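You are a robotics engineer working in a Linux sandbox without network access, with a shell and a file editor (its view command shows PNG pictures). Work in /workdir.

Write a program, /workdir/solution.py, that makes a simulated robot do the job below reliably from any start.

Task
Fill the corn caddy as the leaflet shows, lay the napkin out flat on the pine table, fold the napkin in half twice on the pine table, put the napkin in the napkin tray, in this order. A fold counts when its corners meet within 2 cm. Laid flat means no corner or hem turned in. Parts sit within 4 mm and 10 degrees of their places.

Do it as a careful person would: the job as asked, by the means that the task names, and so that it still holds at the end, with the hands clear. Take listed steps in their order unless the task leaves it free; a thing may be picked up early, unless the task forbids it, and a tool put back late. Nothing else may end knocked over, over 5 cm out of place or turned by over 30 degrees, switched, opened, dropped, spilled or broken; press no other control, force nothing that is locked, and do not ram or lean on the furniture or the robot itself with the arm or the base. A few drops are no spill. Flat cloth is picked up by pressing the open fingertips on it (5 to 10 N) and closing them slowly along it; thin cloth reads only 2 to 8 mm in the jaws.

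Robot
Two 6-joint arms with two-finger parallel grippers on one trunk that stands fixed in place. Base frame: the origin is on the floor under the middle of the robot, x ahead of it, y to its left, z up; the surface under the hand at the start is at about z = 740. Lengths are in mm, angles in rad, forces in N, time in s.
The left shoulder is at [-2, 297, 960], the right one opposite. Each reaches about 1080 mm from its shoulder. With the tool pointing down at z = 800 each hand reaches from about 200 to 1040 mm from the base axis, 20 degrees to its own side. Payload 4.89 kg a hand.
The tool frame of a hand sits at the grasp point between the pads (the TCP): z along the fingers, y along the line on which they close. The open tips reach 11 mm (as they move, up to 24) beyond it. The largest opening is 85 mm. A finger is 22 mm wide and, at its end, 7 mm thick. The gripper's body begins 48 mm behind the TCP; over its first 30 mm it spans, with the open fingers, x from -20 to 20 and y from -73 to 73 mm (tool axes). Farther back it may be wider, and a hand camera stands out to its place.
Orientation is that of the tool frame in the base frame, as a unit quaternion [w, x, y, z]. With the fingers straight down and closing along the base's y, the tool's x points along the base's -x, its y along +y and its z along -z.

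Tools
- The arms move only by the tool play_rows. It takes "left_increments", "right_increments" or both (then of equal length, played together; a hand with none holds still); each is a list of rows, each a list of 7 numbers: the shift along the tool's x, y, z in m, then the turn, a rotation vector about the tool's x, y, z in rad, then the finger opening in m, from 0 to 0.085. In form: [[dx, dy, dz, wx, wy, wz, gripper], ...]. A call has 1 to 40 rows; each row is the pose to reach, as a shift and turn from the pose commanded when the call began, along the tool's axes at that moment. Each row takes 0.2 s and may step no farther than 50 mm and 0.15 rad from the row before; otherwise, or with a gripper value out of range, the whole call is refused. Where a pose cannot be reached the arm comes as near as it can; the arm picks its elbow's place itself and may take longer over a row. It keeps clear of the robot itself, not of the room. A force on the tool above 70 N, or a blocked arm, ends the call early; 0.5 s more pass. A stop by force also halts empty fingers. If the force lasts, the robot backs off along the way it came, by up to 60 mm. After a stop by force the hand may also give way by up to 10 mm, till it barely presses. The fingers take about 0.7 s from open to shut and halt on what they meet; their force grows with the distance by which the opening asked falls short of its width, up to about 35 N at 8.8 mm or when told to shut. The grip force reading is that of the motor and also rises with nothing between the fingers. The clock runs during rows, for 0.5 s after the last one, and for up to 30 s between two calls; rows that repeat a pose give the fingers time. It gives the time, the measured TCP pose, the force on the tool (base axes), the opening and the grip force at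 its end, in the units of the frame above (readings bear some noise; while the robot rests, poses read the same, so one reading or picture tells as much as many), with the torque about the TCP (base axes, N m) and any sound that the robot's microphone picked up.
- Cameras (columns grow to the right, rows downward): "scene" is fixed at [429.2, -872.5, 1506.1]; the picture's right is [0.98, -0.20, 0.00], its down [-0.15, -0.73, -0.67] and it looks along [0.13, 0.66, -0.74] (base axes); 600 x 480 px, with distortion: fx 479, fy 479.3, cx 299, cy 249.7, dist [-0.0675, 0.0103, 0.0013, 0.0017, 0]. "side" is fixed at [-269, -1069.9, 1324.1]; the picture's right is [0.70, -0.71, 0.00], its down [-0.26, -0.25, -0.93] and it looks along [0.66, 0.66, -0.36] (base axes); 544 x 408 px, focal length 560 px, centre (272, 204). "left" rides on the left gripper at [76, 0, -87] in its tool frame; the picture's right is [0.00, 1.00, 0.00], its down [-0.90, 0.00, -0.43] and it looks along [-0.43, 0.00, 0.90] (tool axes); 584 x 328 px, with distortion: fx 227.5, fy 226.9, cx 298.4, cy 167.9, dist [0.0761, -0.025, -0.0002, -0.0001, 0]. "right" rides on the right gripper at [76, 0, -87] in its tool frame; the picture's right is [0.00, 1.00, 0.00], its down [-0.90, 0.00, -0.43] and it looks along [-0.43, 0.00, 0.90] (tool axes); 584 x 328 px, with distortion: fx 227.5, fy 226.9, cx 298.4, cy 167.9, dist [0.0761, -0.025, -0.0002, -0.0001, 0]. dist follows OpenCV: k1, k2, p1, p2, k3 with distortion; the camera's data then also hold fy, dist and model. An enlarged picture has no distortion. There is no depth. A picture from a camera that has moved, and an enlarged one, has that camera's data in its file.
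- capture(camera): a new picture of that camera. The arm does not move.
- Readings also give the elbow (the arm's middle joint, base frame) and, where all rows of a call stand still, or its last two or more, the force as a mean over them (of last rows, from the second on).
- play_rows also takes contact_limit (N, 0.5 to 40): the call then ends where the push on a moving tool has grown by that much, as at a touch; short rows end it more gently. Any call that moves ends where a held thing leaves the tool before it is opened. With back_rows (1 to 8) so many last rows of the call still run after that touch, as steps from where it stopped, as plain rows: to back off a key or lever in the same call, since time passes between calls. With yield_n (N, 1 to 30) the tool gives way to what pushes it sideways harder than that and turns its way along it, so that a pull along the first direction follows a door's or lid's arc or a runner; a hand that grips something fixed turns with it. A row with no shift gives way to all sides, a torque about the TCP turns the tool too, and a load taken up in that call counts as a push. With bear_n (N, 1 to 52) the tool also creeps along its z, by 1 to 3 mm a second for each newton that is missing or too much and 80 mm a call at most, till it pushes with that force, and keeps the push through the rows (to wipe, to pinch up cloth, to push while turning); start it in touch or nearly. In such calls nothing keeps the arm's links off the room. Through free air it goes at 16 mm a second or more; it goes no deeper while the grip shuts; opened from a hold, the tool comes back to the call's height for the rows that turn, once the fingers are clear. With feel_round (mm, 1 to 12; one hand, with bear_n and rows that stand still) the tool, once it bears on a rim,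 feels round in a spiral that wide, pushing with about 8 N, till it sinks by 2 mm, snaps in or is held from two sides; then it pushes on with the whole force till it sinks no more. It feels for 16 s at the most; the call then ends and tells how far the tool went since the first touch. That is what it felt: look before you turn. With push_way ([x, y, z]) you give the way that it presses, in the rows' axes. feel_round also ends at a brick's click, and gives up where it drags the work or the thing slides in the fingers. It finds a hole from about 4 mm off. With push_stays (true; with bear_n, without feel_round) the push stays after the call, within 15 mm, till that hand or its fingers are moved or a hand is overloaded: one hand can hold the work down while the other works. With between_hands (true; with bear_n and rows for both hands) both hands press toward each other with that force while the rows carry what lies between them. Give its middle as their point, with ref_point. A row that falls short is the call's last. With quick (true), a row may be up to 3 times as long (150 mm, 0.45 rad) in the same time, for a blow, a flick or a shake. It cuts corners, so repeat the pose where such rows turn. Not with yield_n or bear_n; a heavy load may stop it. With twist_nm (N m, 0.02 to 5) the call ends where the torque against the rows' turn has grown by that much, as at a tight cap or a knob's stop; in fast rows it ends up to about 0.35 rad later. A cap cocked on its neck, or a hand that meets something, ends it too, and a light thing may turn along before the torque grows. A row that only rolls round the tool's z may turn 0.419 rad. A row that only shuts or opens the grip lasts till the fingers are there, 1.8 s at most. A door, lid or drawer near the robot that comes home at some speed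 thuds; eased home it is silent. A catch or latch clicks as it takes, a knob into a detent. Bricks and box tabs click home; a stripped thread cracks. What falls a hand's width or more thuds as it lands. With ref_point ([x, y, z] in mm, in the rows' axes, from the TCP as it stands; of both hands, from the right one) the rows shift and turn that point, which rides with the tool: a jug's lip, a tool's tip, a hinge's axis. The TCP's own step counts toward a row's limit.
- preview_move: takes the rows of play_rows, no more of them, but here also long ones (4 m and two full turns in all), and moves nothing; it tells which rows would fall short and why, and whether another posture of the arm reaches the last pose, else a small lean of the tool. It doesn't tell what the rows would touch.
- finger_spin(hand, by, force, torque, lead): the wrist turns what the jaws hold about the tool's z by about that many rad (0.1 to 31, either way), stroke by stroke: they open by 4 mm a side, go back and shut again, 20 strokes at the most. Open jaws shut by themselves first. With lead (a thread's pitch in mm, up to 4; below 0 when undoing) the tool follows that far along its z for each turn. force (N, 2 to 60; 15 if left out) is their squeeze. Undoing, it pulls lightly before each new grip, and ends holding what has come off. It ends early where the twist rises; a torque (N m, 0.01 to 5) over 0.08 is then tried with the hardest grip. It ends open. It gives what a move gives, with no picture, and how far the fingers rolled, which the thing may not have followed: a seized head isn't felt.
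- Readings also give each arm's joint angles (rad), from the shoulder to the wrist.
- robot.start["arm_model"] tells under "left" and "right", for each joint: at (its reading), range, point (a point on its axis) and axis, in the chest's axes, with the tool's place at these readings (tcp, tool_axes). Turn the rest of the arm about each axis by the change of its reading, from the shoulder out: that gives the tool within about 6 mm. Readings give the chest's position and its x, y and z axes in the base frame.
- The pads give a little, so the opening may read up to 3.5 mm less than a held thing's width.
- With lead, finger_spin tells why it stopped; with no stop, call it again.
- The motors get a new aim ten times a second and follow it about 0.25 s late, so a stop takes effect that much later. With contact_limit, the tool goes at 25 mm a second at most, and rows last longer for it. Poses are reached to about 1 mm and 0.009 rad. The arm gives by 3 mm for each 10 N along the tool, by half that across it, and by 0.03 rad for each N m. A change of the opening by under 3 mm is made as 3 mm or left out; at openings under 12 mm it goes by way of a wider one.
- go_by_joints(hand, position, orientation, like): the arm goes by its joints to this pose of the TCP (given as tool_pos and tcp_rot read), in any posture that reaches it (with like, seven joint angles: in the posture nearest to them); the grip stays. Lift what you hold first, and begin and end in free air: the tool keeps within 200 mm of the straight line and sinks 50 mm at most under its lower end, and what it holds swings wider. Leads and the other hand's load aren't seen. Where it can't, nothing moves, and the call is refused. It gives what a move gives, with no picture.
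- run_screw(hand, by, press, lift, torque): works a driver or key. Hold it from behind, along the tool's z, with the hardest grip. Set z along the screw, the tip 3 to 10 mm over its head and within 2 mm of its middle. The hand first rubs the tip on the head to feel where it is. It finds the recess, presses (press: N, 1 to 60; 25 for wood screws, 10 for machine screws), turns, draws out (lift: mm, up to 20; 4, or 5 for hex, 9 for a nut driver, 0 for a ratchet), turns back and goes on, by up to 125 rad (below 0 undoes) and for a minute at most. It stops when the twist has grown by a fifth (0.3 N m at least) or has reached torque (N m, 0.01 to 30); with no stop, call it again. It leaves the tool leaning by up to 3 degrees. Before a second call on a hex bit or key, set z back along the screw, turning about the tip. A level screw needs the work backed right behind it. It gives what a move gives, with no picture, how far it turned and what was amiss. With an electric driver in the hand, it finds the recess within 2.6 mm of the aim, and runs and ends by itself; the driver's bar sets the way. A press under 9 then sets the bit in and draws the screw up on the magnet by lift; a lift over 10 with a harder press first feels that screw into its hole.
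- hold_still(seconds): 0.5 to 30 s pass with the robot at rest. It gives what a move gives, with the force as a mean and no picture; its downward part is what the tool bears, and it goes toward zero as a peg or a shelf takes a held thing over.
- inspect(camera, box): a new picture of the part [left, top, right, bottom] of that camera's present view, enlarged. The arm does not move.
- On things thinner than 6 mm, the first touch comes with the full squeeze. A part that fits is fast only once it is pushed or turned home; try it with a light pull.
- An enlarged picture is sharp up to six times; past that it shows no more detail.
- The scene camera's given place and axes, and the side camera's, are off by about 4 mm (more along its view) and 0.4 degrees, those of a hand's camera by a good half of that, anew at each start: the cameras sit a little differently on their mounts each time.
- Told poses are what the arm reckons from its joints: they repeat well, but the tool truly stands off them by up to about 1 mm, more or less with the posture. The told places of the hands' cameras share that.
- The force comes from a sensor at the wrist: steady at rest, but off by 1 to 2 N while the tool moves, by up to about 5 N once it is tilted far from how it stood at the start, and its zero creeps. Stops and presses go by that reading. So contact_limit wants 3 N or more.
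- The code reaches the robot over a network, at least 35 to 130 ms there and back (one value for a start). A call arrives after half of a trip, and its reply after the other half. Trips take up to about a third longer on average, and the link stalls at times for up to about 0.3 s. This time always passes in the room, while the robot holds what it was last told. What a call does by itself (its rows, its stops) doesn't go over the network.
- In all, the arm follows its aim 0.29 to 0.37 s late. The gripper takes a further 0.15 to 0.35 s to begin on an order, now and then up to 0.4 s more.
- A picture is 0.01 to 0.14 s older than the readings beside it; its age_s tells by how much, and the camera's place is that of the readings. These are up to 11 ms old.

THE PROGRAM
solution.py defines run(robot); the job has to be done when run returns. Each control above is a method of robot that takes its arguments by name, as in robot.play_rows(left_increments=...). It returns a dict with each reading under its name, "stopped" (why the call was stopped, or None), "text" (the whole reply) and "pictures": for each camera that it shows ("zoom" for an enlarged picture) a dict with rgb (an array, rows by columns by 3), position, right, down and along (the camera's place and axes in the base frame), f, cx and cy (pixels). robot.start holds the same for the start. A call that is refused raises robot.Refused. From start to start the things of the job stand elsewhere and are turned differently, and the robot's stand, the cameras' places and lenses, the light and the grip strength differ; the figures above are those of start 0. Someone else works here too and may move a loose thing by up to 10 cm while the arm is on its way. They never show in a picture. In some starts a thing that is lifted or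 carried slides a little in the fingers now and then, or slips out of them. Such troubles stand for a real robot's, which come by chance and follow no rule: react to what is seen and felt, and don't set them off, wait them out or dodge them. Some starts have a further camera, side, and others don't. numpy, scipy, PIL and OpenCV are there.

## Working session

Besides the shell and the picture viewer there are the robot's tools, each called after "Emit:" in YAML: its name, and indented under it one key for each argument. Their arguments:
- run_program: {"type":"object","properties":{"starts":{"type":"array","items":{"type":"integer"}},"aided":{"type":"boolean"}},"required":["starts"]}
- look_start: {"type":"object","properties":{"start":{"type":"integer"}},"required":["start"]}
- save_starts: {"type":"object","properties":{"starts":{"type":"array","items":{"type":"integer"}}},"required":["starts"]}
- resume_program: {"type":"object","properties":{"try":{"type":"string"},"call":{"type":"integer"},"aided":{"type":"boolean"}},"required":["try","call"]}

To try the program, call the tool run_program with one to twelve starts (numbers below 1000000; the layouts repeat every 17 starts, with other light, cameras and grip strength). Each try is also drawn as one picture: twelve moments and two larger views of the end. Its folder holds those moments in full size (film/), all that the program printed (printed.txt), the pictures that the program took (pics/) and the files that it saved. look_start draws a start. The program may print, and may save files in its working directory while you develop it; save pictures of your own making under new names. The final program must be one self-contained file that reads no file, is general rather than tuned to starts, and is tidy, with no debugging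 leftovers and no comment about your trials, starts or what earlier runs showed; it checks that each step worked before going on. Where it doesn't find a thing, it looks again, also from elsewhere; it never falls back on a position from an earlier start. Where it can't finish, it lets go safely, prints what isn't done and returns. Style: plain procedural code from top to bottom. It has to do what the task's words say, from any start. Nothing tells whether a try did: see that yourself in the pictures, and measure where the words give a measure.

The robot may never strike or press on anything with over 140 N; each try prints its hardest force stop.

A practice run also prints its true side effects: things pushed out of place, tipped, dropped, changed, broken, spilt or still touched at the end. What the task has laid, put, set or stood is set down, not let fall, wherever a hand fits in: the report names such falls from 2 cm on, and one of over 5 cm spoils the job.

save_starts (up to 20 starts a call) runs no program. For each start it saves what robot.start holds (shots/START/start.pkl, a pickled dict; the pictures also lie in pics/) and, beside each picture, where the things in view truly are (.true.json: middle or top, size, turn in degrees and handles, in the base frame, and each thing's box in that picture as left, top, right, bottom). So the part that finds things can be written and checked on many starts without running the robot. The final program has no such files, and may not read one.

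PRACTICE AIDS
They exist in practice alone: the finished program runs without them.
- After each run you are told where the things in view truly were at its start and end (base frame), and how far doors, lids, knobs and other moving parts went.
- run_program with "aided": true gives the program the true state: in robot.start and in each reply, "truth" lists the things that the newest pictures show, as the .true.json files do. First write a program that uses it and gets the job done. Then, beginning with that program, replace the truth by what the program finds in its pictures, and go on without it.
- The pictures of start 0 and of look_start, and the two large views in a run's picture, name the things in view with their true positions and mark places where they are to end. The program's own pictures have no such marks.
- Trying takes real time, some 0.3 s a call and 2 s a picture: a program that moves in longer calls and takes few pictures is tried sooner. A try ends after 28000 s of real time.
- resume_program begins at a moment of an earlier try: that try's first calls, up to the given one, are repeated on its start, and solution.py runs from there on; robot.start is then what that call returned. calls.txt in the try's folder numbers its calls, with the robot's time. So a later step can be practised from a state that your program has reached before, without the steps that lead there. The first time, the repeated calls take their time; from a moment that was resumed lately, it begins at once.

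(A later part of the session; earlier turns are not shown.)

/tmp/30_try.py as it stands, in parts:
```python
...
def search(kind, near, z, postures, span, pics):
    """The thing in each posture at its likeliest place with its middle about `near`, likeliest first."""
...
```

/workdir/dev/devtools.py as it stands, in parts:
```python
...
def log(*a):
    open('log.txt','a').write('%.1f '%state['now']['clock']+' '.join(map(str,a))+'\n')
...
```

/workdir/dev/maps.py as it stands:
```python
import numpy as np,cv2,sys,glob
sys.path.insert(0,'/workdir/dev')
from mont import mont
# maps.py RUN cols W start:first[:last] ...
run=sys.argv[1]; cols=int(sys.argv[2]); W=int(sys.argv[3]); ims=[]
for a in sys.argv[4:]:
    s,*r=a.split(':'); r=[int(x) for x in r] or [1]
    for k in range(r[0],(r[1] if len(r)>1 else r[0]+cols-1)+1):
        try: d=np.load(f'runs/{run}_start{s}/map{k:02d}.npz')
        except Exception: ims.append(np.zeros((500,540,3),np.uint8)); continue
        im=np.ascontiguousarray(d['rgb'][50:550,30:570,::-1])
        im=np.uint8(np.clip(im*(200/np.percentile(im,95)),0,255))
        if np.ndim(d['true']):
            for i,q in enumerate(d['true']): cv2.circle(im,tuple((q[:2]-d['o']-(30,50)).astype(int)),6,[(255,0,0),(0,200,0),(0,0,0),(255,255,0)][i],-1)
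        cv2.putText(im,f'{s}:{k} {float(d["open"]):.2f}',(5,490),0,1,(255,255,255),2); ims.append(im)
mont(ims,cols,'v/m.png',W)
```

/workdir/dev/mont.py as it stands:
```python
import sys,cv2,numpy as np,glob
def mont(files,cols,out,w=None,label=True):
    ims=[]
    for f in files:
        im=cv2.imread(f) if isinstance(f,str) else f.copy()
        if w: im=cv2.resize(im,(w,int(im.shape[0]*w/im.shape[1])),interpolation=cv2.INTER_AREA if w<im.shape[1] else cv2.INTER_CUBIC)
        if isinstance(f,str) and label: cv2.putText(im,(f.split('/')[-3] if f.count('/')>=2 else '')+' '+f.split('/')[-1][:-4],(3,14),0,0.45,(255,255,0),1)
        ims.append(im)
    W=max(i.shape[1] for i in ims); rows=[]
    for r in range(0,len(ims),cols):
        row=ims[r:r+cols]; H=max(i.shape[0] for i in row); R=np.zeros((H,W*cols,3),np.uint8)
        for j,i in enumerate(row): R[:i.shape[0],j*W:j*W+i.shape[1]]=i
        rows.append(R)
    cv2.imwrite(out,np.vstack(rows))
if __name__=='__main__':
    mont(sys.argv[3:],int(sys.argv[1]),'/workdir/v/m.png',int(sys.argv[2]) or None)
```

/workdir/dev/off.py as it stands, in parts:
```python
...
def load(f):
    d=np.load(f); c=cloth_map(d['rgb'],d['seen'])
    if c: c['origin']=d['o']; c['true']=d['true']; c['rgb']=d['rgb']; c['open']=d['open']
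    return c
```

Emit:
run_program:
  starts: [0,2,3,6,7,8,10,11,12,13,14,16]
  aided: true

```text
start 0: the program ran to its end; ended at 1039 s after 728 calls; force stops 0; side effects: none; picture: runs/057_start0/film.png
truly, at the start (base frame, mm): corn caddy middle [457.0, -394.0, 756.0], turned -80.0 degrees; salt shaker middle [637.0, -401.0, 784.0], turned -165.0 degrees; chili shaker middle [744.0, -370.0, 772.0], turned 136.0 degrees; lavender shaker middle [703.0, -433.0, 784.0], turned -21.0 degrees; butter cup middle [595.0, -543.0, 760.0], turned -45.0 degrees; butter cup lid middle [684.0, -265.0, 764.0], turned 136.0 degrees; corn holder middle [783.0, -440.0, 749.0], turned 35.0 degrees; corn holder middle [624.0, -292.0, 761.0], turned 129.0 degrees; napkin middle [598.0, -34.0, 761.0], its own corners [[598.0, -128.0, 741.0], [509.0, -51.0, 741.0], [674.0, 66.0, 742.0], [656.0, -24.0, 777.0]], 22% lying open; pine table top [748.0, -240.0, 740.0], turned 90.0 degrees; napkin tray top [516.0, 309.0, 746.0], turned -96.0 degrees; seasoning board middle [643.0, -370.0, 758.0], turned -90.0 degrees; napkin tray middle [516.0, 309.0, 755.0], turned -96.0 degrees
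truly, at the end (base frame, mm): corn caddy middle [457.0, -394.0, 756.0], turned -80.0 degrees; salt shaker middle [637.0, -401.0, 784.0], turned -165.0 degrees; chili shaker middle [744.0, -370.0, 772.0], turned 136.0 degrees; lavender shaker middle [703.0, -433.0, 784.0], turned -21.0 degrees; butter cup middle [595.0, -543.0, 760.0], turned -45.0 degrees; butter cup lid middle [684.0, -265.0, 764.0], turned 136.0 degrees; corn holder middle [783.0, -440.0, 749.0], turned 35.0 degrees; corn holder middle [624.0, -292.0, 761.0], turned 129.0 degrees; napkin middle [523.0, 327.0, 749.0], its own corners [[420.0, 270.0, 747.0], [422.0, 271.0, 748.0], [420.0, 265.0, 748.0], [419.0, 275.0, 747.0]], 26% lying open; pine table top [748.0, -240.0, 740.0], turned 90.0 degrees; napkin tray top [516.0, 309.0, 746.0], turned -96.0 degrees; seasoning board middle [643.0, -370.0, 758.0], turned -90.0 degrees; napkin tray middle [516.0, 309.0, 755.0], turned -96.0 degrees

start 2: the program ran to its end; ended at 753 s after 329 calls; force stops 0; side effects: none; picture: runs/057_start2/film.png
truly, at the start (base frame, mm): corn caddy middle [462.0, -391.0, 756.0], turned -82.0 degrees; salt shaker middle [621.0, -593.0, 772.0], turned 46.0 degrees; chili shaker middle [593.0, -480.0, 784.0], turned 62.0 degrees; lavender shaker middle [707.0, -560.0, 772.0], turned 18.0 degrees; butter cup middle [605.0, -403.0, 772.0], turned 66.0 degrees; butter cup lid middle [683.0, -328.0, 764.0], turned -88.0 degrees; corn holder middle [699.0, -492.0, 761.0], turned 121.0 degrees; corn holder middle [553.0, -552.0, 749.0], turned -88.0 degrees; napkin middle [646.0, -129.0, 761.0], its own corners [[636.0, -254.0, 741.0], [584.0, -163.0, 741.0], [700.0, -27.0, 742.0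], [650.0, -105.0, 784.0]], 22% lying open; pine table top [748.0, -290.0, 740.0], turned 90.0 degrees; napkin tray top [514.0, 229.0, 746.0], turned -94.0 degrees; seasoning board middle [643.0, -420.0, 758.0], turned -90.0 degrees; napkin tray middle [514.0, 229.0, 755.0], turned -94.0 degrees
truly, at the end (base frame, mm): corn caddy middle [462.0, -391.0, 756.0], turned -82.0 degrees; salt shaker middle [621.0, -593.0, 772.0], turned 46.0 degrees; chili shaker middle [593.0, -480.0, 784.0], turned 62.0 degrees; lavender shaker middle [707.0, -560.0, 772.0], turned 18.0 degrees; butter cup middle [605.0, -403.0, 772.0], turned 66.0 degrees; butter cup lid middle [683.0, -328.0, 764.0], turned -88.0 degrees; corn holder middle [699.0, -492.0, 761.0], turned 121.0 degrees; corn holder middle [553.0, -552.0, 749.0], turned -88.0 degrees; napkin middle [583.0, -85.0, 742.0], its own corners [[416.0, 102.0, 741.0], [756.0, 69.0, 741.0], [750.0, -270.0, 744.0], [405.0, -246.0, 753.0]], 99% lying open; pine table top [748.0, -290.0, 740.0], turned 90.0 degrees; napkin tray top [514.0, 229.0, 746.0], turned -94.0 degrees; napkin tray middle [514.0, 229.0, 755.0], turned -94.0 degrees

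start 3: the program ran to its end; ended at 1322 s after 1182 calls; force stops 0; side effects: none; picture: runs/057_start3/film.png
truly, at the start (base frame, mm): corn caddy middle [456.0, -397.0, 756.0], turned -91.0 degrees; salt shaker middle [674.0, -576.0, 757.0], turned 177.0 degrees; chili shaker middle [750.0, -474.0, 772.0], turned -11.0 degrees; lavender shaker middle [596.0, -561.0, 772.0], turned 15.0 degrees; butter cup middle [702.0, -383.0, 772.0], turned 4.0 degrees; butter cup lid middle [598.0, -371.0, 764.0], turned -93.0 degrees; corn holder middle [666.0, -323.0, 761.0], turned 38.0 degrees; corn holder middle [633.0, -320.0, 761.0], turned -23.0 degrees; napkin middle [586.0, -90.0, 761.0], its own corners [[578.0, -178.0, 741.0], [508.0, -97.0, 741.0], [652.0, 10.0, 741.0], [605.0, -73.0, 793.0]], 22% lying open; pine table top [748.0, -290.0, 740.0], turned 90.0 degrees; napkin tray top [521.0, 263.0, 746.0], turned -92.0 degrees; napkin tray middle [521.0, 263.0, 755.0], turned -92.0 degrees; seasoning board middle [632.0, -408.0, 758.0], turned -93.0 degrees
truly, at the end (base frame, mm): corn caddy middle [456.0, -397.0, 756.0], turned -91.0 degrees; salt shaker middle [674.0, -576.0, 757.0], turned 177.0 degrees; chili shaker middle [750.0, -474.0, 772.0], turned -11.0 degrees; lavender shaker middle [596.0, -561.0, 772.0], turned 15.0 degrees; butter cup middle [702.0, -383.0, 772.0], turned 4.0 degrees; butter cup lid middle [598.0, -371.0, 764.0], turned -93.0 degrees; corn holder middle [666.0, -323.0, 761.0], turned 38.0 degrees; corn holder middle [633.0, -320.0, 761.0], turned -23.0 degrees; napkin middle [524.0, 265.0, 748.0], its own corners [[435.0, 185.0, 755.0], [437.0, 184.0, 754.0], [441.0, 184.0, 747.0], [437.0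, 186.0, 747.0]], 26% lying open; pine table top [748.0, -290.0, 740.0], turned 90.0 degrees; napkin tray top [521.0, 263.0, 746.0], turned -92.0 degrees; seasoning board middle [632.0, -408.0, 758.0], turned -93.0 degrees; napkin tray middle [521.0, 263.0, 755.0], turned -92.0 degrees; caddy leaflet middle [970.0, -340.0, 873.0], turned -91.0 degrees

start 6: the program ran to its end; ended at 824 s after 413 calls; force stops 0; side effects: none; picture: runs/057_start6/film.png
truly, at the start (base frame, mm): corn caddy middle [451.0, -397.0, 756.0], turned -90.0 degrees; salt shaker middle [656.0, -258.0, 784.0], turned -19.0 degrees; chili shaker middle [723.0, -317.0, 772.0], turned 26.0 degrees; lavender shaker middle [750.0, -404.0, 772.0], turned -144.0 degrees; butter cup middle [662.0, -544.0, 760.0], turned 94.0 degrees; butter cup lid middle [593.0, -319.0, 764.0], turned -93.0 degrees; corn holder middle [586.0, -385.0, 761.0], turned 107.0 degrees; corn holder middle [671.0, -318.0, 761.0], turned -155.0 degrees; napkin middle [597.0, -68.0, 762.0], its own corners [[567.0, -167.0, 741.0], [513.0, -74.0, 741.0], [678.0, -2.0, 745.0], [604.0, -77.0, 802.0]], 22% lying open; pine table top [748.0, -240.0, 740.0], turned 90.0 degrees; napkin tray top [507.0, 288.0, 746.0], turned -81.0 degrees; seasoning board middle [628.0, -357.0, 758.0], turned -93.0 degrees; napkin tray middle [507.0, 288.0, 755.0], turned -81.0 degrees
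truly, at the end (base frame, mm): corn caddy middle [451.0, -397.0, 756.0], turned -90.0 degrees; salt shaker middle [656.0, -259.0, 784.0], turned -20.0 degrees; chili shaker middle [723.0, -317.0, 772.0], turned 26.0 degrees; lavender shaker middle [750.0, -404.0, 772.0], turned -144.0 degrees; butter cup middle [662.0, -544.0, 760.0], turned 94.0 degrees; butter cup lid middle [593.0, -319.0, 764.0], turned -93.0 degrees; corn holder middle [586.0, -385.0, 761.0], turned 107.0 degrees; corn holder middle [671.0, -318.0, 761.0], turned -155.0 degrees; napkin middle [586.0, -55.0, 742.0], its own corners [[427.0, -242.0, 741.0], [411.0, 113.0, 741.0], [708.0, 126.0, 741.0], [709.0, -226.0, 745.0]], 90% lying open; pine table top [748.0, -240.0, 740.0], turned 90.0 degrees; napkin tray top [507.0, 288.0, 746.0], turned -81.0 degrees; napkin tray middle [507.0, 288.0, 755.0], turned -81.0 degrees

start 7: the program ran to its end; ended at 1291 s after 1148 calls; force stops 0; side effects: none; picture: runs/057_start7/film.png
truly, at the start (base frame, mm): corn caddy middle [497.0, -351.0, 756.0], turned -95.0 degrees; salt shaker middle [735.0, -291.0, 784.0], turned -165.0 degrees; chili shaker middle [582.0, -479.0, 757.0], turned -91.0 degrees; lavender shaker middle [813.0, -413.0, 772.0], turned -62.0 degrees; butter cup middle [657.0, -406.0, 772.0], turned -90.0 degrees; butter cup lid middle [657.0, -334.0, 764.0], turned -90.0 degrees; corn holder middle [685.0, -537.0, 749.0], turned 82.0 degrees; corn holder middle [787.0, -295.0, 749.0], turned -23.0 degrees; napkin middle [669.0, -66.0, 761.0], its own corners [[677.0, -168.0, 741.0], [585.0, -100.0, 741.0], [731.0, 40.0, 741.0], [752.0, -67.0, 747.0]], 23% lying open; pine table top [798.0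, -240.0, 740.0], turned 90.0 degrees; napkin tray top [552.0, 272.0, 746.0], turned -95.0 degrees; napkin tray middle [552.0, 272.0, 755.0], turned -95.0 degrees; seasoning board middle [693.0, -370.0, 758.0], turned -90.0 degrees
truly, at the end (base frame, mm): corn caddy middle [497.0, -351.0, 756.0], turned -95.0 degrees; salt shaker middle [735.0, -291.0, 784.0], turned -165.0 degrees; chili shaker middle [582.0, -479.0, 757.0], turned -91.0 degrees; lavender shaker middle [813.0, -413.0, 772.0], turned -62.0 degrees; butter cup middle [657.0, -406.0, 772.0], turned -90.0 degrees; butter cup lid middle [657.0, -334.0, 764.0], turned -90.0 degrees; corn holder middle [685.0, -537.0, 749.0], turned 82.0 degrees; corn holder middle [787.0, -295.0, 749.0], turned -23.0 degrees; napkin middle [561.0, 276.0, 748.0], its own corners [[469.0, 200.0, 747.0], [464.0, 208.0, 749.0], [466.0, 201.0, 748.0], [468.0, 198.0, 748.0]], 26% lying open; pine table top [798.0, -240.0, 740.0], turned 90.0 degrees; napkin tray top [552.0, 272.0, 746.0], turned -95.0 degrees; seasoning board middle [693.0, -370.0, 758.0], turned -90.0 degrees; napkin tray middle [552.0, 272.0, 755.0], turned -95.0 degrees

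start 8: the program ran to its end; ended at 1442 s after 1322 calls; force stops 0; side effects: none; picture: runs/057_start8/film.png
truly, at the start (base frame, mm): corn caddy middle [472.0, -400.0, 756.0], turned -92.0 degrees; salt shaker middle [608.0, -372.0, 784.0], turned -64.0 degrees; chili shaker middle [602.0, -594.0, 757.0], turned -179.0 degrees; lavender shaker middle [754.0, -399.0, 772.0], turned 116.0 degrees; butter cup middle [607.0, -456.0, 772.0], turned -90.0 degrees; butter cup lid middle [719.0, -579.0, 752.0], turned 63.0 degrees; corn holder middle [667.0, -368.0, 761.0], turned 153.0 degrees; corn holder middle [744.0, -470.0, 749.0], turned 127.0 degrees; napkin middle [567.0, -50.0, 760.0], its own corners [[557.0, -134.0, 741.0], [492.0, -54.0, 741.0], [646.0, 49.0, 742.0], [585.0, -38.0, 793.0]], 23% lying open; pine table top [748.0, -290.0, 740.0], turned 90.0 degrees; napkin tray top [535.0, 238.0, 746.0], turned -67.0 degrees; seasoning board middle [643.0, -420.0, 758.0], turned -90.0 degrees; napkin tray middle [535.0, 238.0, 755.0], turned -67.0 degrees
truly, at the end (base frame, mm): corn caddy middle [472.0, -400.0, 756.0], turned -92.0 degrees; salt shaker middle [608.0, -372.0, 784.0], turned -64.0 degrees; chili shaker middle [602.0, -594.0, 757.0], turned -179.0 degrees; lavender shaker middle [754.0, -399.0, 772.0], turned 116.0 degrees; butter cup middle [607.0, -456.0, 772.0], turned -90.0 degrees; butter cup lid middle [719.0, -579.0, 752.0], turned 63.0 degrees; corn holder middle [667.0, -368.0, 761.0], turned 153.0 degrees; corn holder middle [744.0, -470.0, 749.0], turned 127.0 degrees; napkin middle [537.0, 246.0, 748.0], its own corners [[486.0, 140.0, 747.0], [484.0, 141.0, 759.0], [488.0, 135.0, 760.0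], [493.0, 147.0, 756.0]], 26% lying open; pine table top [748.0, -290.0, 740.0], turned 90.0 degrees; napkin tray top [535.0, 238.0, 746.0], turned -67.0 degrees; seasoning board middle [643.0, -420.0, 758.0], turned -90.0 degrees; caddy leaflet middle [931.0, -363.0, 873.0], turned -86.0 degrees; napkin tray middle [535.0, 238.0, 755.0], turned -67.0 degrees

start 10: the program ran to its end; ended at 1019 s after 775 calls; force stops 0; side effects: none; picture: runs/057_start10/film.png
truly, at the start (base frame, mm): corn caddy middle [369.0, -424.0, 756.0], turned -89.0 degrees; salt shaker middle [605.0, -366.0, 784.0], turned 150.0 degrees; chili shaker middle [678.0, -463.0, 772.0], turned -117.0 degrees; lavender shaker middle [599.0, -581.0, 757.0], turned 6.0 degrees; butter cup middle [552.0, -458.0, 772.0], turned 149.0 degrees; butter cup lid middle [502.0, -385.0, 764.0], turned -84.0 degrees; corn holder middle [462.0, -602.0, 749.0], turned 146.0 degrees; corn holder middle [563.0, -562.0, 749.0], turned 127.0 degrees; napkin middle [580.0, -84.0, 763.0], its own corners [[577.0, -181.0, 741.0], [503.0, -107.0, 741.0], [643.0, 3.0, 741.0], [589.0, -79.0, 803.0]], 22% lying open; pine table top [648.0, -290.0, 740.0], turned 90.0 degrees; napkin tray top [435.0, 234.0, 746.0], turned -71.0 degrees; seasoning board middle [542.0, -417.0, 758.0], turned -84.0 degrees; napkin tray middle [435.0, 234.0, 755.0], turned -71.0 degrees
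truly, at the end (base frame, mm): corn caddy middle [369.0, -424.0, 756.0], turned -89.0 degrees; salt shaker middle [605.0, -366.0, 784.0], turned 150.0 degrees; chili shaker middle [678.0, -463.0, 772.0], turned -117.0 degrees; lavender shaker middle [599.0, -581.0, 757.0], turned 6.0 degrees; butter cup middle [552.0, -458.0, 772.0], turned 149.0 degrees; butter cup lid middle [502.0, -385.0, 764.0], turned -84.0 degrees; corn holder middle [462.0, -602.0, 749.0], turned 146.0 degrees; corn holder middle [563.0, -562.0, 749.0], turned 127.0 degrees; napkin middle [444.0, 245.0, 749.0], its own corners [[394.0, 142.0, 747.0], [394.0, 137.0, 748.0], [389.0, 137.0, 747.0], [382.0, 142.0, 747.0]], 27% lying open; pine table top [648.0, -290.0, 740.0], turned 90.0 degrees; napkin tray top [435.0, 234.0, 746.0], turned -71.0 degrees; seasoning board middle [542.0, -417.0, 758.0], turned -84.0 degrees; napkin tray middle [435.0, 234.0, 755.0], turned -71.0 degrees

start 11: the program ran to its end; ended at 862 s after 322 calls; force stops 0; side effects: none; picture: runs/057_start11/film.png
truly, at the start (base frame, mm): corn caddy middle [318.0, -331.0, 756.0], turned -94.0 degrees; salt shaker middle [531.0, -254.0, 784.0], turned -120.0 degrees; chili shaker middle [612.0, -430.0, 757.0], turned 89.0 degrees; lavender shaker middle [621.0, -239.0, 772.0], turned -121.0 degrees; butter cup middle [464.0, -509.0, 760.0], turned 149.0 degrees; butter cup lid middle [447.0, -366.0, 764.0], turned -73.0 degrees; corn holder middle [664.0, -298.0, 749.0], turned 21.0 degrees; corn holder middle [520.0, -413.0, 761.0], turned -135.0 degrees; napkin middle [439.0, 38.0, 761.0], its own corners [[450.0, -60.0, 741.0], [362.0, 9.0, 741.0], [498.0, 124.0, 741.0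], [488.0, 30.0, 796.0]], 24% lying open; pine table top [598.0, -190.0, 740.0], turned 90.0 degrees; napkin tray top [349.0, 335.0, 746.0], turned -83.0 degrees; seasoning board middle [491.0, -327.0, 758.0], turned -92.0 degrees; caddy leaflet middle [808.0, -222.0, 873.0], turned -86.0 degrees; blue t-shirt middle [588.0, -816.0, 768.0], its own corners (two of the hem, then the upper outer ends) [[525.0, -798.0, 742.0], [554.0, -885.0, 742.0], [584.0, -912.0, 741.0], [544.0, -733.0, 741.0]], the middle of its top edge [688.0, -837.0, 742.0], 20% lying open
truly, at the end (base frame, mm): corn caddy middle [318.0, -331.0, 756.0], turned -94.0 degrees; salt shaker middle [531.0, -254.0, 784.0], turned -120.0 degrees; chili shaker middle [612.0, -430.0, 757.0], turned 89.0 degrees; lavender shaker middle [621.0, -239.0, 772.0], turned -121.0 degrees; butter cup middle [464.0, -509.0, 760.0], turned 149.0 degrees; butter cup lid middle [447.0, -366.0, 764.0], turned -73.0 degrees; corn holder middle [664.0, -298.0, 749.0], turned 21.0 degrees; corn holder middle [520.0, -413.0, 761.0], turned -135.0 degrees; napkin middle [481.0, -2.0, 743.0], its own corners [[624.0, -179.0, 746.0], [319.0, -175.0, 748.0], [313.0, 177.0, 741.0], [628.0, 167.0, 741.0]], 88% lying open; pine table top [598.0, -190.0, 740.0], turned 90.0 degrees; napkin tray top [349.0, 335.0, 746.0], turned -83.0 degrees; napkin tray middle [349.0, 335.0, 755.0], turned -83.0 degrees

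start 12: the program ran to its end; ended at 716 s after 336 calls; force stops 0; side effects: none; picture: runs/057_start12/film.png
truly, at the start (base frame, mm): corn caddy middle [443.0, -436.0, 756.0], turned -91.0 degrees; salt shaker middle [755.0, -520.0, 772.0], turned -110.0 degrees; chili shaker middle [747.0, -326.0, 772.0], turned -155.0 degrees; lavender shaker middle [649.0, -314.0, 784.0], turned 10.0 degrees; butter cup middle [673.0, -515.0, 772.0], turned 60.0 degrees; butter cup lid middle [759.0, -394.0, 752.0], turned -75.0 degrees; corn holder middle [549.0, -490.0, 749.0], turned -2.0 degrees; corn holder middle [703.0, -448.0, 761.0], turned 104.0 degrees; napkin middle [639.0, -51.0, 761.0], its own corners [[621.0, -141.0, 741.0], [557.0, -45.0, 741.0], [719.0, 14.0, 741.0], [663.0, -45.0, 782.0]], 22% lying open; pine table top [748.0, -290.0, 740.0], turned 90.0 degrees; napkin tray top [537.0, 252.0, 746.0], turned -90.0 degrees; seasoning board middle [643.0, -420.0, 758.0], turned -90.0 degrees; napkin tray middle [537.0, 252.0, 755.0], turned -90.0 degrees
truly, at the end (base frame, mm): corn caddy middle [443.0, -436.0, 756.0], turned -91.0 degrees; salt shaker middle [755.0, -520.0, 772.0], turned -110.0 degrees; chili shaker middle [747.0, -326.0, 772.0], turned -155.0 degrees; lavender shaker middle [649.0, -314.0, 784.0], turned 10.0 degrees; butter cup middle [673.0, -515.0, 772.0], turned 60.0 degrees; butter cup lid middle [759.0, -394.0, 752.0], turned -75.0 degrees; corn holder middle [549.0, -490.0, 749.0], turned -2.0 degrees; corn holder middle [703.0, -448.0, 761.0], turned 104.0 degrees; napkin middle [551.0, 260.0, 749.0], its own corners [[458.0, 183.0, 752.0], [461.0, 184.0, 747.0], [459.0, 186.0, 747.0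], [464.0, 191.0, 760.0]], 26% lying open; pine table top [748.0, -290.0, 740.0], turned 90.0 degrees; napkin tray top [537.0, 252.0, 746.0], turned -90.0 degrees; seasoning board middle [643.0, -420.0, 758.0], turned -90.0 degrees; napkin tray middle [537.0, 252.0, 755.0], turned -90.0 degrees; caddy leaflet middle [949.0, -317.0, 873.0], turned -79.0 degrees

start 13: the program ran to its end; ended at 1406 s after 1377 calls; force stops 0; side effects: none; picture: runs/057_start13/film.png
truly, at the start (base frame, mm): corn caddy middle [356.0, -407.0, 756.0], turned -84.0 degrees; salt shaker middle [560.0, -371.0, 784.0], turned -120.0 degrees; chili shaker middle [591.0, -501.0, 784.0], turned 148.0 degrees; lavender shaker middle [504.0, -457.0, 784.0], turned 128.0 degrees; butter cup middle [673.0, -355.0, 760.0], turned 153.0 degrees; butter cup lid middle [656.0, -441.0, 752.0], turned -14.0 degrees; corn holder middle [547.0, -555.0, 749.0], turned 71.0 degrees; corn holder middle [485.0, -355.0, 761.0], turned -56.0 degrees; napkin middle [518.0, -53.0, 762.0], its own corners [[496.0, -134.0, 741.0], [435.0, -51.0, 741.0], [605.0, 16.0, 741.0], [528.0, -65.0, 801.0]], 22% lying open; pine table top [648.0, -290.0, 740.0], turned 90.0 degrees; napkin tray top [436.0, 259.0, 746.0], turned -90.0 degrees; seasoning board middle [527.0, -409.0, 758.0], turned -91.0 degrees; napkin tray middle [436.0, 259.0, 755.0], turned -90.0 degrees
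truly, at the end (base frame, mm): corn caddy middle [356.0, -407.0, 756.0], turned -84.0 degrees; salt shaker middle [560.0, -371.0, 784.0], turned -120.0 degrees; chili shaker middle [591.0, -501.0, 784.0], turned 148.0 degrees; lavender shaker middle [504.0, -457.0, 784.0], turned 128.0 degrees; butter cup middle [673.0, -355.0, 760.0], turned 153.0 degrees; butter cup lid middle [656.0, -441.0, 752.0], turned -14.0 degrees; corn holder middle [547.0, -555.0, 749.0], turned 71.0 degrees; corn holder middle [485.0, -355.0, 761.0], turned -56.0 degrees; napkin middle [447.0, 269.0, 749.0], its own corners [[354.0, 186.0, 751.0], [358.0, 197.0, 747.0], [358.0, 192.0, 748.0], [356.0, 186.0, 749.0]], 26% lying open; pine table top [648.0, -290.0, 740.0], turned 90.0 degrees; napkin tray top [436.0, 259.0, 746.0], turned -90.0 degrees; seasoning board middle [527.0, -409.0, 758.0], turned -91.0 degrees; napkin tray middle [436.0, 259.0, 755.0], turned -90.0 degrees; caddy leaflet middle [868.0, -336.0, 873.0], turned -102.0 degrees

start 14: the program ran to its end; ended at 796 s after 362 calls; force stops 0; side effects: none; picture: runs/057_start14/film.png
truly, at the start (base frame, mm): corn caddy middle [348.0, -305.0, 756.0], turned -85.0 degrees; salt shaker middle [538.0, -462.0, 772.0], turned -68.0 degrees; chili shaker middle [674.0, -233.0, 772.0], turned 150.0 degrees; lavender shaker middle [495.0, -272.0, 784.0], turned 7.0 degrees; butter cup middle [564.0, -353.0, 772.0], turned 122.0 degrees; butter cup lid middle [678.0, -393.0, 752.0], turned 172.0 degrees; corn holder middle [597.0, -267.0, 761.0], turned -16.0 degrees; corn holder middle [460.0, -381.0, 751.0], turned 16.0 degrees; napkin middle [558.0, 48.0, 759.0], its own corners [[532.0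, -73.0, 741.0], [474.0, 31.0, 741.0], [631.0, 128.0, 741.0], [570.0, 65.0, 791.0]], 23% lying open; pine table top [648.0, -190.0, 740.0], turned 90.0 degrees; napkin tray top [388.0, 362.0, 746.0], turned -88.0 degrees; seasoning board middle [551.0, -317.0, 758.0], turned -92.0 degrees; caddy leaflet middle [868.0, -239.0, 873.0], turned -90.0 degrees; napkin tray middle [388.0, 362.0, 755.0], turned -88.0 degrees
truly, at the end (base frame, mm): corn caddy middle [348.0, -305.0, 756.0], turned -85.0 degrees; salt shaker middle [538.0, -462.0, 772.0], turned -68.0 degrees; chili shaker middle [674.0, -233.0, 772.0], turned 150.0 degrees; lavender shaker middle [495.0, -272.0, 784.0], turned 7.0 degrees; butter cup middle [564.0, -353.0, 772.0], turned 122.0 degrees; butter cup lid middle [678.0, -393.0, 752.0], turned 172.0 degrees; corn holder middle [597.0, -267.0, 761.0], turned -16.0 degrees; corn holder middle [460.0, -381.0, 751.0], turned 16.0 degrees; napkin middle [540.0, 26.0, 745.0], its own corners [[387.0, -161.0, 743.0], [364.0, 184.0, 756.0], [675.0, 166.0, 747.0], [684.0, -105.0, 744.0]], 82% lying open; pine table top [648.0, -190.0, 740.0], turned 90.0 degrees; napkin tray top [388.0, 362.0, 746.0], turned -88.0 degrees; napkin tray middle [388.0, 362.0, 755.0], turned -88.0 degrees

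start 16: the program ran to its end; ended at 1177 s after 1018 calls; force stops 1, the hardest at 70 N; side effects: none; picture: runs/057_start16/film.png
truly, at the start (base frame, mm): corn caddy middle [394.0, -413.0, 756.0], turned -86.0 degrees; salt shaker middle [685.0, -452.0, 772.0], turned -47.0 degrees; chili shaker middle [535.0, -577.0, 772.0], turned -37.0 degrees; lavender shaker middle [566.0, -461.0, 784.0], turned 82.0 degrees; butter cup middle [720.0, -371.0, 760.0], turned 39.0 degrees; butter cup lid middle [535.0, -362.0, 764.0], turned 133.0 degrees; corn holder middle [627.0, -307.0, 761.0], turned -101.0 degrees; corn holder middle [610.0, -452.0, 761.0], turned -175.0 degrees; napkin middle [498.0, -70.0, 762.0], its own corners [[470.0, -162.0, 741.0], [439.0, -85.0, 741.0], [588.0, -22.0, 742.0], [530.0, -66.0, 787.0]], 22% lying open; pine table top [698.0, -290.0, 740.0], turned 90.0 degrees; napkin tray top [442.0, 249.0, 746.0], turned -85.0 degrees; seasoning board middle [593.0, -417.0, 758.0], turned -92.0 degrees; napkin tray middle [442.0, 249.0, 755.0], turned -85.0 degrees
truly, at the end (base frame, mm): corn caddy middle [394.0, -413.0, 756.0], turned -86.0 degrees; salt shaker middle [685.0, -452.0, 772.0], turned -47.0 degrees; chili shaker middle [535.0, -577.0, 772.0], turned -37.0 degrees; lavender shaker middle [566.0, -461.0, 784.0], turned 82.0 degrees; butter cup middle [720.0, -371.0, 760.0], turned 39.0 degrees; butter cup lid middle [535.0, -362.0, 764.0], turned 133.0 degrees; corn holder middle [627.0, -307.0, 761.0], turned -101.0 degrees; corn holder middle [610.0, -452.0, 761.0], turned -175.0 degrees; napkin middle [445.0, 268.0, 749.0], its own corners [[361.0, 184.0, 747.0], [362.0, 182.0, 748.0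], [363.0, 177.0, 751.0], [363.0, 183.0, 752.0]], 26% lying open; pine table top [698.0, -290.0, 740.0], turned 90.0 degrees; napkin tray top [442.0, 249.0, 746.0], turned -85.0 degrees; seasoning board middle [593.0, -417.0, 758.0], turned -92.0 degrees; napkin tray middle [442.0, 249.0, 755.0], turned -85.0 degrees
```

```bash
cd /workdir; cat > dev/seq.py <<'E'
import sys,glob,re
for d in sorted(glob.glob('/workdir/runs/%s_start*'%sys.argv[1]),key=lambda d:int(d.split('start')[1])):
    if len(sys.argv)>2 and d.split('start')[1] not in sys.argv[2:]: continue
    out=[];n=0
    for l in open(d+'/log.txt'):
        t,_,r=l.strip().partition(' ')
        if r.startswith('VIEW'):
            m=re.match(r'VIEW (\d+)[= ](\S+)',r); q=re.search(r'Q\d+',r); h=re.search(r'H (\S+)',r); f=re.search(r'f\d+/\d+',r)
            hh=h and 'H%d'%max(sum(x*x for x in p)**.5 for p in eval(h.group(1)))
            out.append('%s:%s'%(m.group(1),q.group() if q else hh if h else m.group(2)[1:] if m.group(2)[0]=='0' else m.group(2))+(f.group() if f and float(m.group(2))>.94 else ''))
            real=re.search(r'real (\d+)',r)
        elif r.startswith('RESULT'):
            if n<1: out.append('**%s@%s/%s**'%('OK' if 'None' in r else 'FAIL',t.split('.')[0],real and real.group(1)))
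            n+= 'None' not in r
        elif r.startswith('ears'):
            if 'True' in r: out.append('EAR')
        else:
            for k,v in (('PASS','p'),('TURN','T'),('FETCH','Fe'),('LOST','L'),('STROKE','s'),('FOLD1','F1'),('FOLD2','F2'),('TRAY','TR'),('CRASH','CRASH'),('CADDY','CADDY'),('stopped','!')):
                if r.startswith(k) and not (k=='stopped' and ('contact' in r or 'touch' in r or 'left the' in r)): out.append(v)
    print(d.split('start')[1],' '.join(out)); print()
E
python3 dev/seq.py 057
```

```text
0 1:.22 p ! 2:.54 3:.54 p 4:.62 T 5:.98f3/3 F1 6:H15 7:H15 p 8:.80 T 9:.99f2/3 F1 10:H6 F2 11:H6 L 12:H62 13:H62 14:H62 p 15:H66 p ! 16:.24 p ! 17:.36 p ! 18:.70 T 19:.98f3/7 s s 20:.98f2/5 F1 21:H16 F2 22:H16 23:Q8 TR 24:Q10 **OK@540/2227** **FAIL@549/2227**

2 1:.21 p ! 2:.19 p ! 3:.38 p ! 4:.55 p ! 5:.65 T 6:.92 p 7:.84 T 8:.98f5/6 F1 9:H13 F2 10:H11 11:H11 12:Q17 13:Q17 p Fe L 14:.36 p ! 15:.59 T 16:.96f4/11 s 17:.97f9/5 T 18:.97f2/4 F1 19:H23 20:H23 p 21:.83 T 22:.98f1/8 s 23:1.00f2/6 F1 24:H27 EAR 25:H27 p 26:H31 p 27:.47 p 28:.49 p ! 29:.55 p ! 30:.61 T 31:.91 T 32:1.01f14/14 **FAIL@753/3046**

3 1:.21 p ! 2:.34 p ! 3:.57 T 4:.76 T 5:.78 p 6:.90 T 7:.99f2/4 F1 8:H5 F2 9:H6 10:Q7 TR 11:Q10 **OK@295/1239** **FAIL@305/1239**

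6 1:.22 p ! 2:.32 p ! 3:.45 p ! 4:.57 T 5:.81 p 6:.72 T 7:.96f13/5 s s 8:.93 T 9:.96f13/4 s ! 10:.97f13/3 p 11:.76 T L 12:.42 p 13:.29 p ! 14:.51 15:.50 T 16:.93 s 17:.92 18:.92 T 19:.97f13/3 s 20:.93 p 21:.80 T 22:.98f13/2 s 23:.94 T 24:.97f13/4 s ! 25:.97f13/4 p 26:.81 T 27:.98f13/4 s ! s 28:.97f12/5 T 29:.98f13/3 s 30:.93 31:.93 p 32:.81 T 33:.98f13/3 s 34:.95f11/3 T 35:.98f13/4 s 36:.97f9/4 p 37:.84 T 38:.89 **FAIL@823/3042**

7 1:.23 p ! 2:.24 p ! 3:.43 p ! 4:.57 T 5:.81 p 6:.78 T 7:.99f2/3 F1 8:H5 F2 9:H9 10:Q10 TR 11:Q11 **OK@318/1406** **FAIL@327/1406**

8 1:.23 p ! 2:.50 p 3:.73 T L 4:.73 p 5:.79 T 6:.99f2/7 s 7:.99f1/4 F1 8:H9 F2 9:H15 10:Q16 TR 11:Q14 **OK@266/1037** **FAIL@277/1037**

10 1:.22 p ! 2:.30 p ! 3:.70 p ! 4:.69 T 5:.85 p 6:.78 T 7:.99f3/5 F1 8:H10 F2 9:H11 10:Q19 11:Q19 p Fe L 12:.27 p ! 13:H69 p ! 14:.82 T 15:.98f4/3 F1 16:H8 F2 17:H8 18:Q9 TR 19:Q13 **OK@503/2151** **FAIL@512/2151**

11 1:.24 p ! 2:.47 p ! 3:.57 p ! 4:.66 p ! 5:.72 p ! 6:.78 p 7:.84 8:.98f14/13 s ! s s s 9:.97f12/7 p 10:.88 p 11:.82 p 12:.81 13:.92 s s s ! s 14:.88 p 15:.88 p 16:.84 17:.95f29/4 p 18:.84 p 19:.78 20:.91 s s ! s s 21:.87 p 22:.86 p 23:.83 24:.98f25/3 p 25:.85 p 26:.79 27:.95f15/2 s s s ! s 28:.92 p 29:.88 **FAIL@861/3045**

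12 1:.22 p ! 2:.45 p ! 3:.58 T 4:.98f4/16 T 5:.99f3/3 F1 6:H10 F2 7:H11 8:H10 9:Q13 TR 10:Q18 11:none 12:Q18 p Fe ! L 13:H39 p ! 14:.23 p ! 15:H60 p Fe ! L 16:H28 p ! 17:H35 p ! 18:.26 p Fe L 19:.25 p ! 20:.27 p ! 21:.43 p ! 22:.67 p ! 23:.71 T 24:.96f8/10 s s ! 25:.96f3/4 F1 26:H12 F2 27:H14 28:H12 29:Q16 TR 30:Q15 **OK@715/3123**

13 1:.22 p ! 2:.63 p ! 3:.62 T 4:.78 T 5:.87 T 6:1.00f2/4 F1 7:H3 F2 8:H3 9:Q11 TR 10:Q12 **OK@254/1026** **FAIL@264/1026**

14 1:.22 p ! 2:.73 T 3:.99f2/10 s 4:.99f2/4 F1 5:H5 6:H5 p 7:.45 p ! 8:.34 p ! 9:H27 p 10:H31 p ! 11:.32 p ! 12:.40 p ! 13:.79 T 14:.97f15/5 s s 15:.99f4/6 F1 16:H12 F2 17:H13 18:Q19 19:Q19 p Fe L 20:.53 p ! 21:.66 T 22:.81 p 23:.81 T 24:.95f15/6 s s s s 25:.95f15/5 T 26:.97f14/3 s s s s 27:1.00f6/4 F1 28:H19 F2 29:H20 30:Q21 31:Q21 p Fe L 32:H48 p ! 33:.84 **FAIL@796/3115**

16 1:.23 p ! 2:.61 p 3:.60 T L 4:.64 p ! L 5:.38 p Fe L 6:.33 p 7:.49 8:.48 p 9:.76 T 10:.95f50/8 p 11:.78 T 12:.91 T 13:1.00f3/2 F1 14:H11 F2 15:H6 16:Q12 TR 17:Q8 **OK@431/1760** **FAIL@441/1760**
```

```bash
cd /workdir; python3 dev/maps.py 057 6 300 6:7:38 >/dev/null 2>&1; grep -E 'STROKE|VIEW' runs/057_start6/log.txt | sed -n '7,40p' | cut -c1-100
```

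```text
208.8 VIEW 7=0.96 (0.96) f13/5 z [8,1,1,3] real 954
208.8 STROKE [745.  12.] [14. -1.] 177.0
216.7 STROKE [760. 118.] [5. 6.] 93.0
226.1 VIEW 8=0.93 (0.93) f10/4 z [7,1,1,3] real 991
251.9 VIEW 9=0.96 (0.96) f13/4 z [1,2,5,1] real 1087
251.9 STROKE [422.   6.] [-14.   4.] 64.0
261.4 VIEW 10=0.97 (0.96) f13/3 z [1,2,5,1] real 1113
290.9 VIEW 11=0.76    real 1222
318.8 VIEW 12=0.42    real 1312
347.3 VIEW 13=0.29    real 1457
378.6 VIEW 14=0.51    real 1640
380.5 VIEW 15=0.50    real 1644
409.8 VIEW 16=0.93 (0.94) f13/3 z [1,1,4,1] real 1755
409.8 STROKE [ 521. -216.] [ -2. -14.] 40.0
418.6 VIEW 17=0.92 (0.92) f12/3 z [1,1,4,1] real 1778
420.0 VIEW 18=0.92 (0.92) f12/2 z [1,1,4,1] real 1780
447.2 VIEW 19=0.97 (0.96) f13/3 z [22,2,1,1] real 1866
447.2 STROKE [ 648. -209.] [ -1. -14.] 25.0
456.3 VIEW 20=0.93 (0.94) f14/3 z [9,2,1,1] real 1887
483.2 VIEW 21=0.80    real 1975
510.9 VIEW 22=0.98 (0.97) f13/2 z [9,1,10,3] real 2065
510.9 STROKE [748.  16.] [14. -0.] 175.0
520.0 VIEW 23=0.94 (0.94) f13/3 z [9,1,7,3] real 2085
548.0 VIEW 24=0.97 (0.97) f13/4 z [1,1,5,1] real 2170
548.0 STROKE [421.   6.] [-15.  -1.] 62.0
557.6 VIEW 25=0.97 (0.97) f13/4 z [1,1,5,1] real 2192
588.4 VIEW 26=0.81    real 2304
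614.9 VIEW 27=0.98 (0.97) f13/4 z [1,1,5,1] real 2396
614.9 STROKE [ 517. -211.] [ -1. -15.] 46.0
622.7 STROKE [ 592. -216.] [ -4. -10.] 19.0
630.6 VIEW 28=0.97 (0.96) f12/5 z [1,1,5,1] real 2432
657.6 VIEW 29=0.98 (0.97) f13/3 z [19,6,1,1] real 2562
657.6 STROKE [ 651. -214.] [ -3. -14.] 20.0
667.1 VIEW 30=0.93 (0.93) f16/3 z [4,6,1,1] real 2582
```

View /workdir/v/m.png

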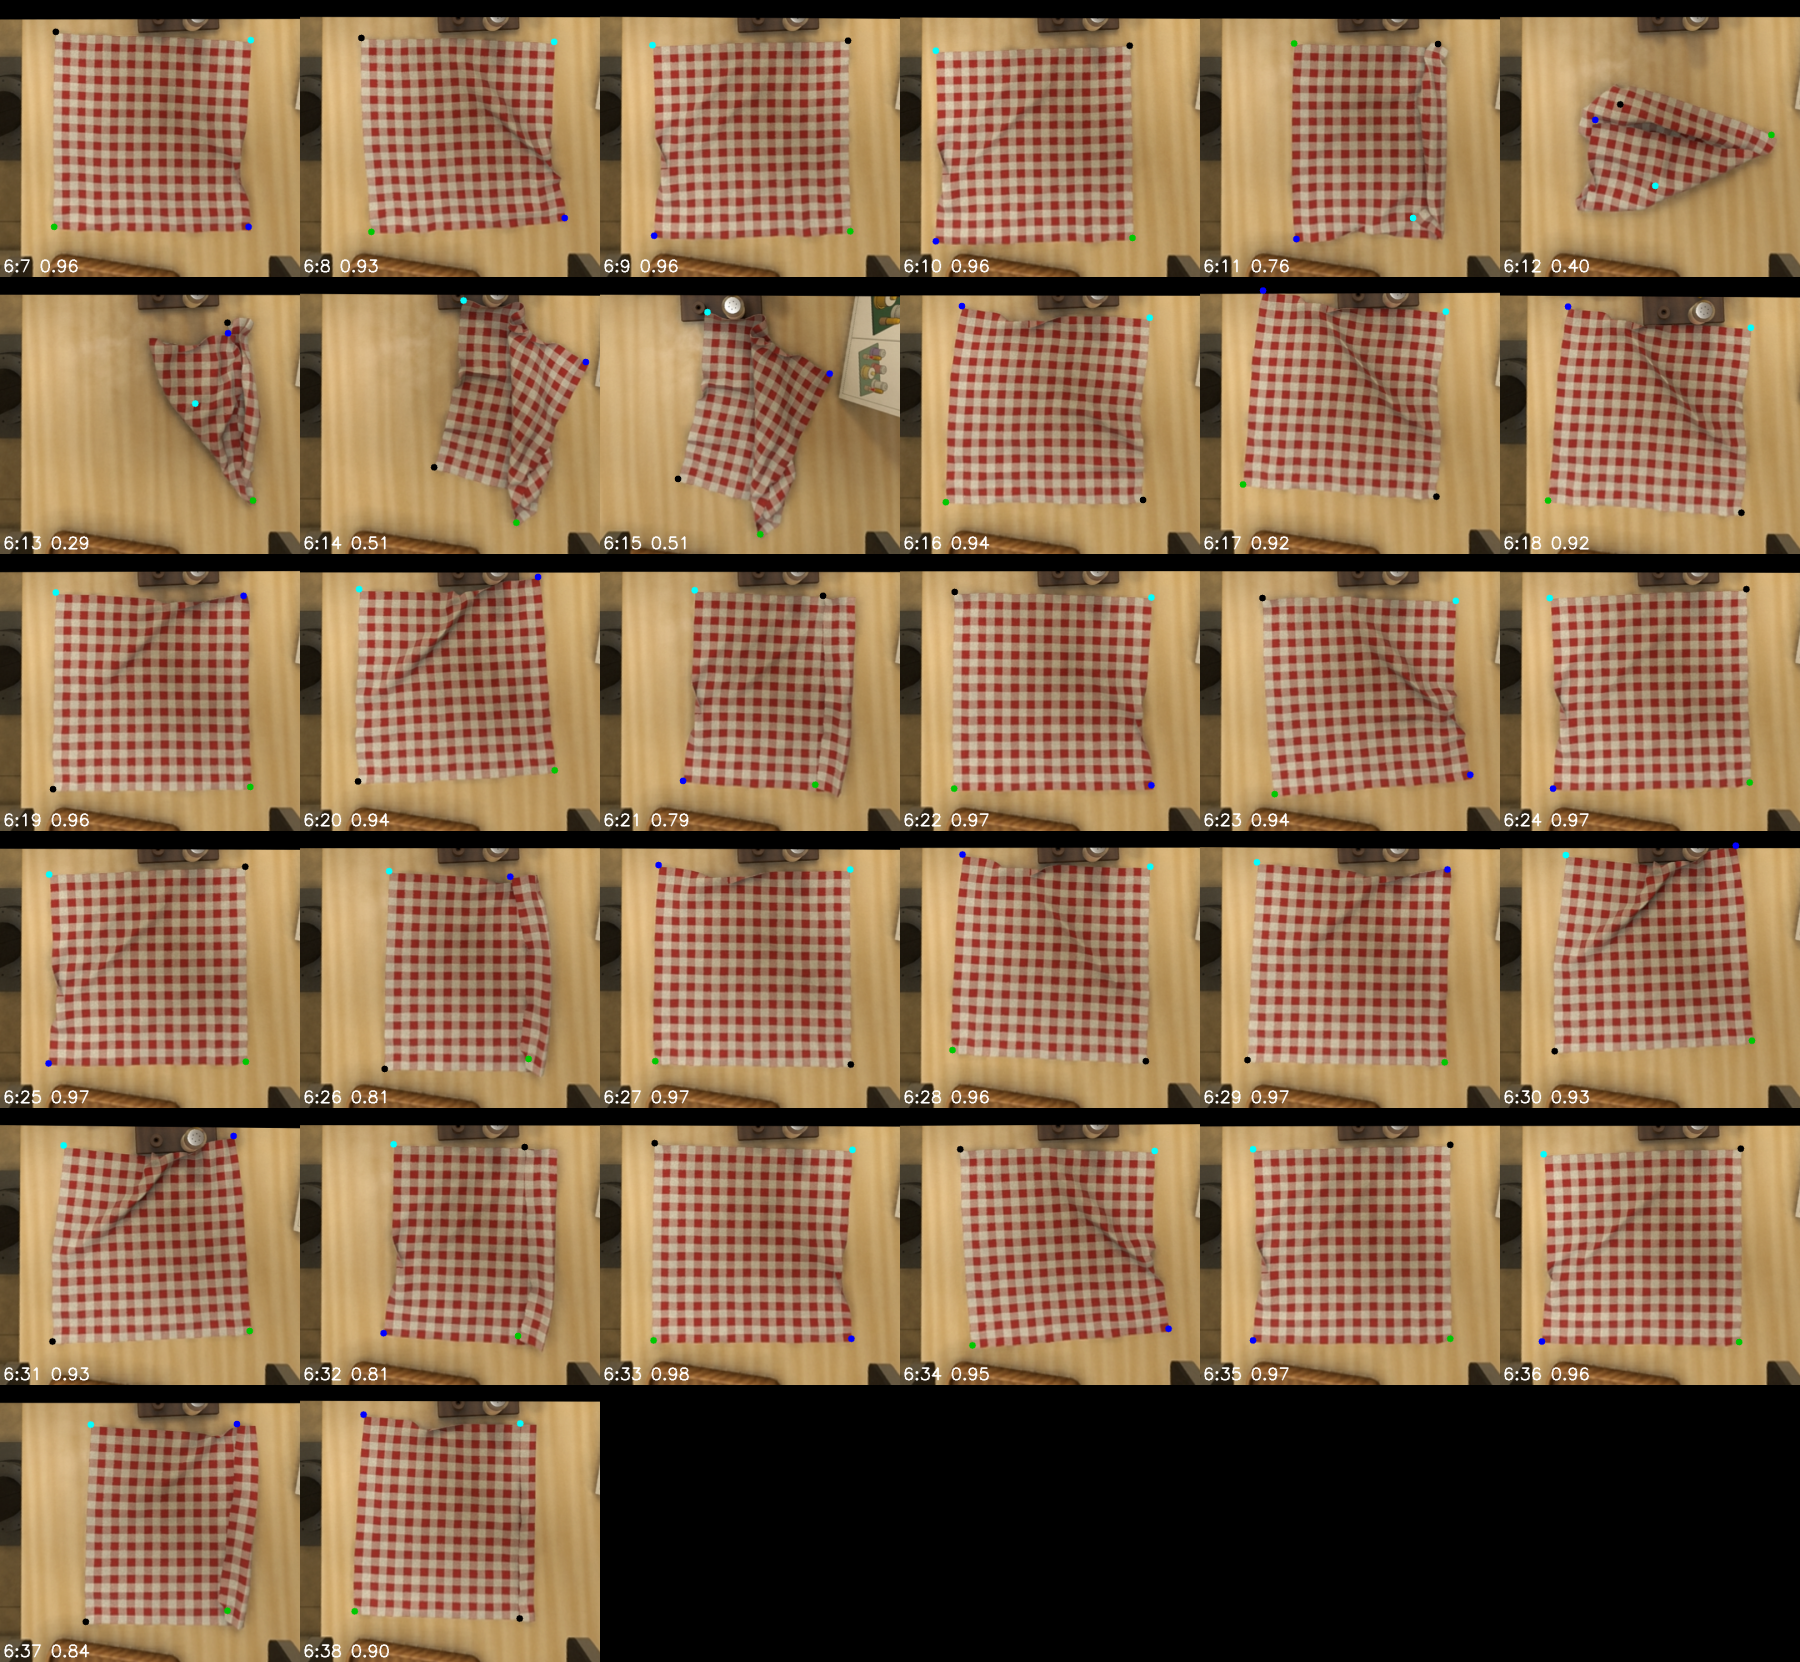

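```bash
cd /workdir; python3 - <<'E'
import numpy as np,cv2
ims=[]
for k,p in ((7,(745,12)),(9,(422,6)),(10,(410,20)),(19,(648,-209)),(22,(748,16)),(24,(421,6)),(27,(517,-211)),(33,(748,16)),(35,(421,6)),(36,(405,20))):
    d=np.load('runs/057_start6/map%02d.npz'%k); x,y=(np.array(p)-d['o']).astype(int)
    a=np.pad(d['rgb'],((80,80),(80,80),(0,0)))[y+80-55:y+80+55,x+80-55:x+80+55]; a=cv2.resize(a,None,fx=3.4,fy=3.4,interpolation=cv2.INTER_CUBIC)
    a=np.clip(a*1.35,0,255).astype(np.uint8); cv2.putText(a,str(k),(5,20),0,.7,(0,0,255),2); ims.append(a)
cv2.imwrite('v/m.png',np.vstack([np.hstack(ims[:5]),np.hstack(ims[5:])])[...,::-1])
E
python3 dev/mont.py 5 370 runs/057_start6/p*stroke.jpg >/dev/null 2>&1; cp v/m.png v/m2.png;  python3 - <<'E'
import numpy as np,cv2
ims=[]
for k,p in ((7,(745,12)),(9,(422,6)),(10,(410,20)),(19,(648,-209)),(22,(748,16)),(24,(421,6)),(27,(517,-211)),(33,(748,16)),(35,(421,6)),(36,(405,20))):
    d=np.load('/workdir/runs/057_start6/map%02d.npz'%k); x,y=(np.array(p)-d['o']).astype(int)
    a=np.pad(d['rgb'],((80,80),(80,80),(0,0)))[y+80-55:y+80+55,x+80-55:x+80+55]; a=cv2.resize(a,None,fx=3.4,fy=3.4,interpolation=cv2.INTER_CUBIC)
    a=np.clip(a*1.35,0,255).astype(np.uint8); cv2.putText(a,str(k),(5,20),0,.7,(0,0,255),2); ims.append(a)
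cv2.imwrite('/workdir/v/m.png',np.vstack([np.hstack(ims[:5]),np.hstack(ims[5:])])[...,::-1])
E
```

```text
(no output)
```

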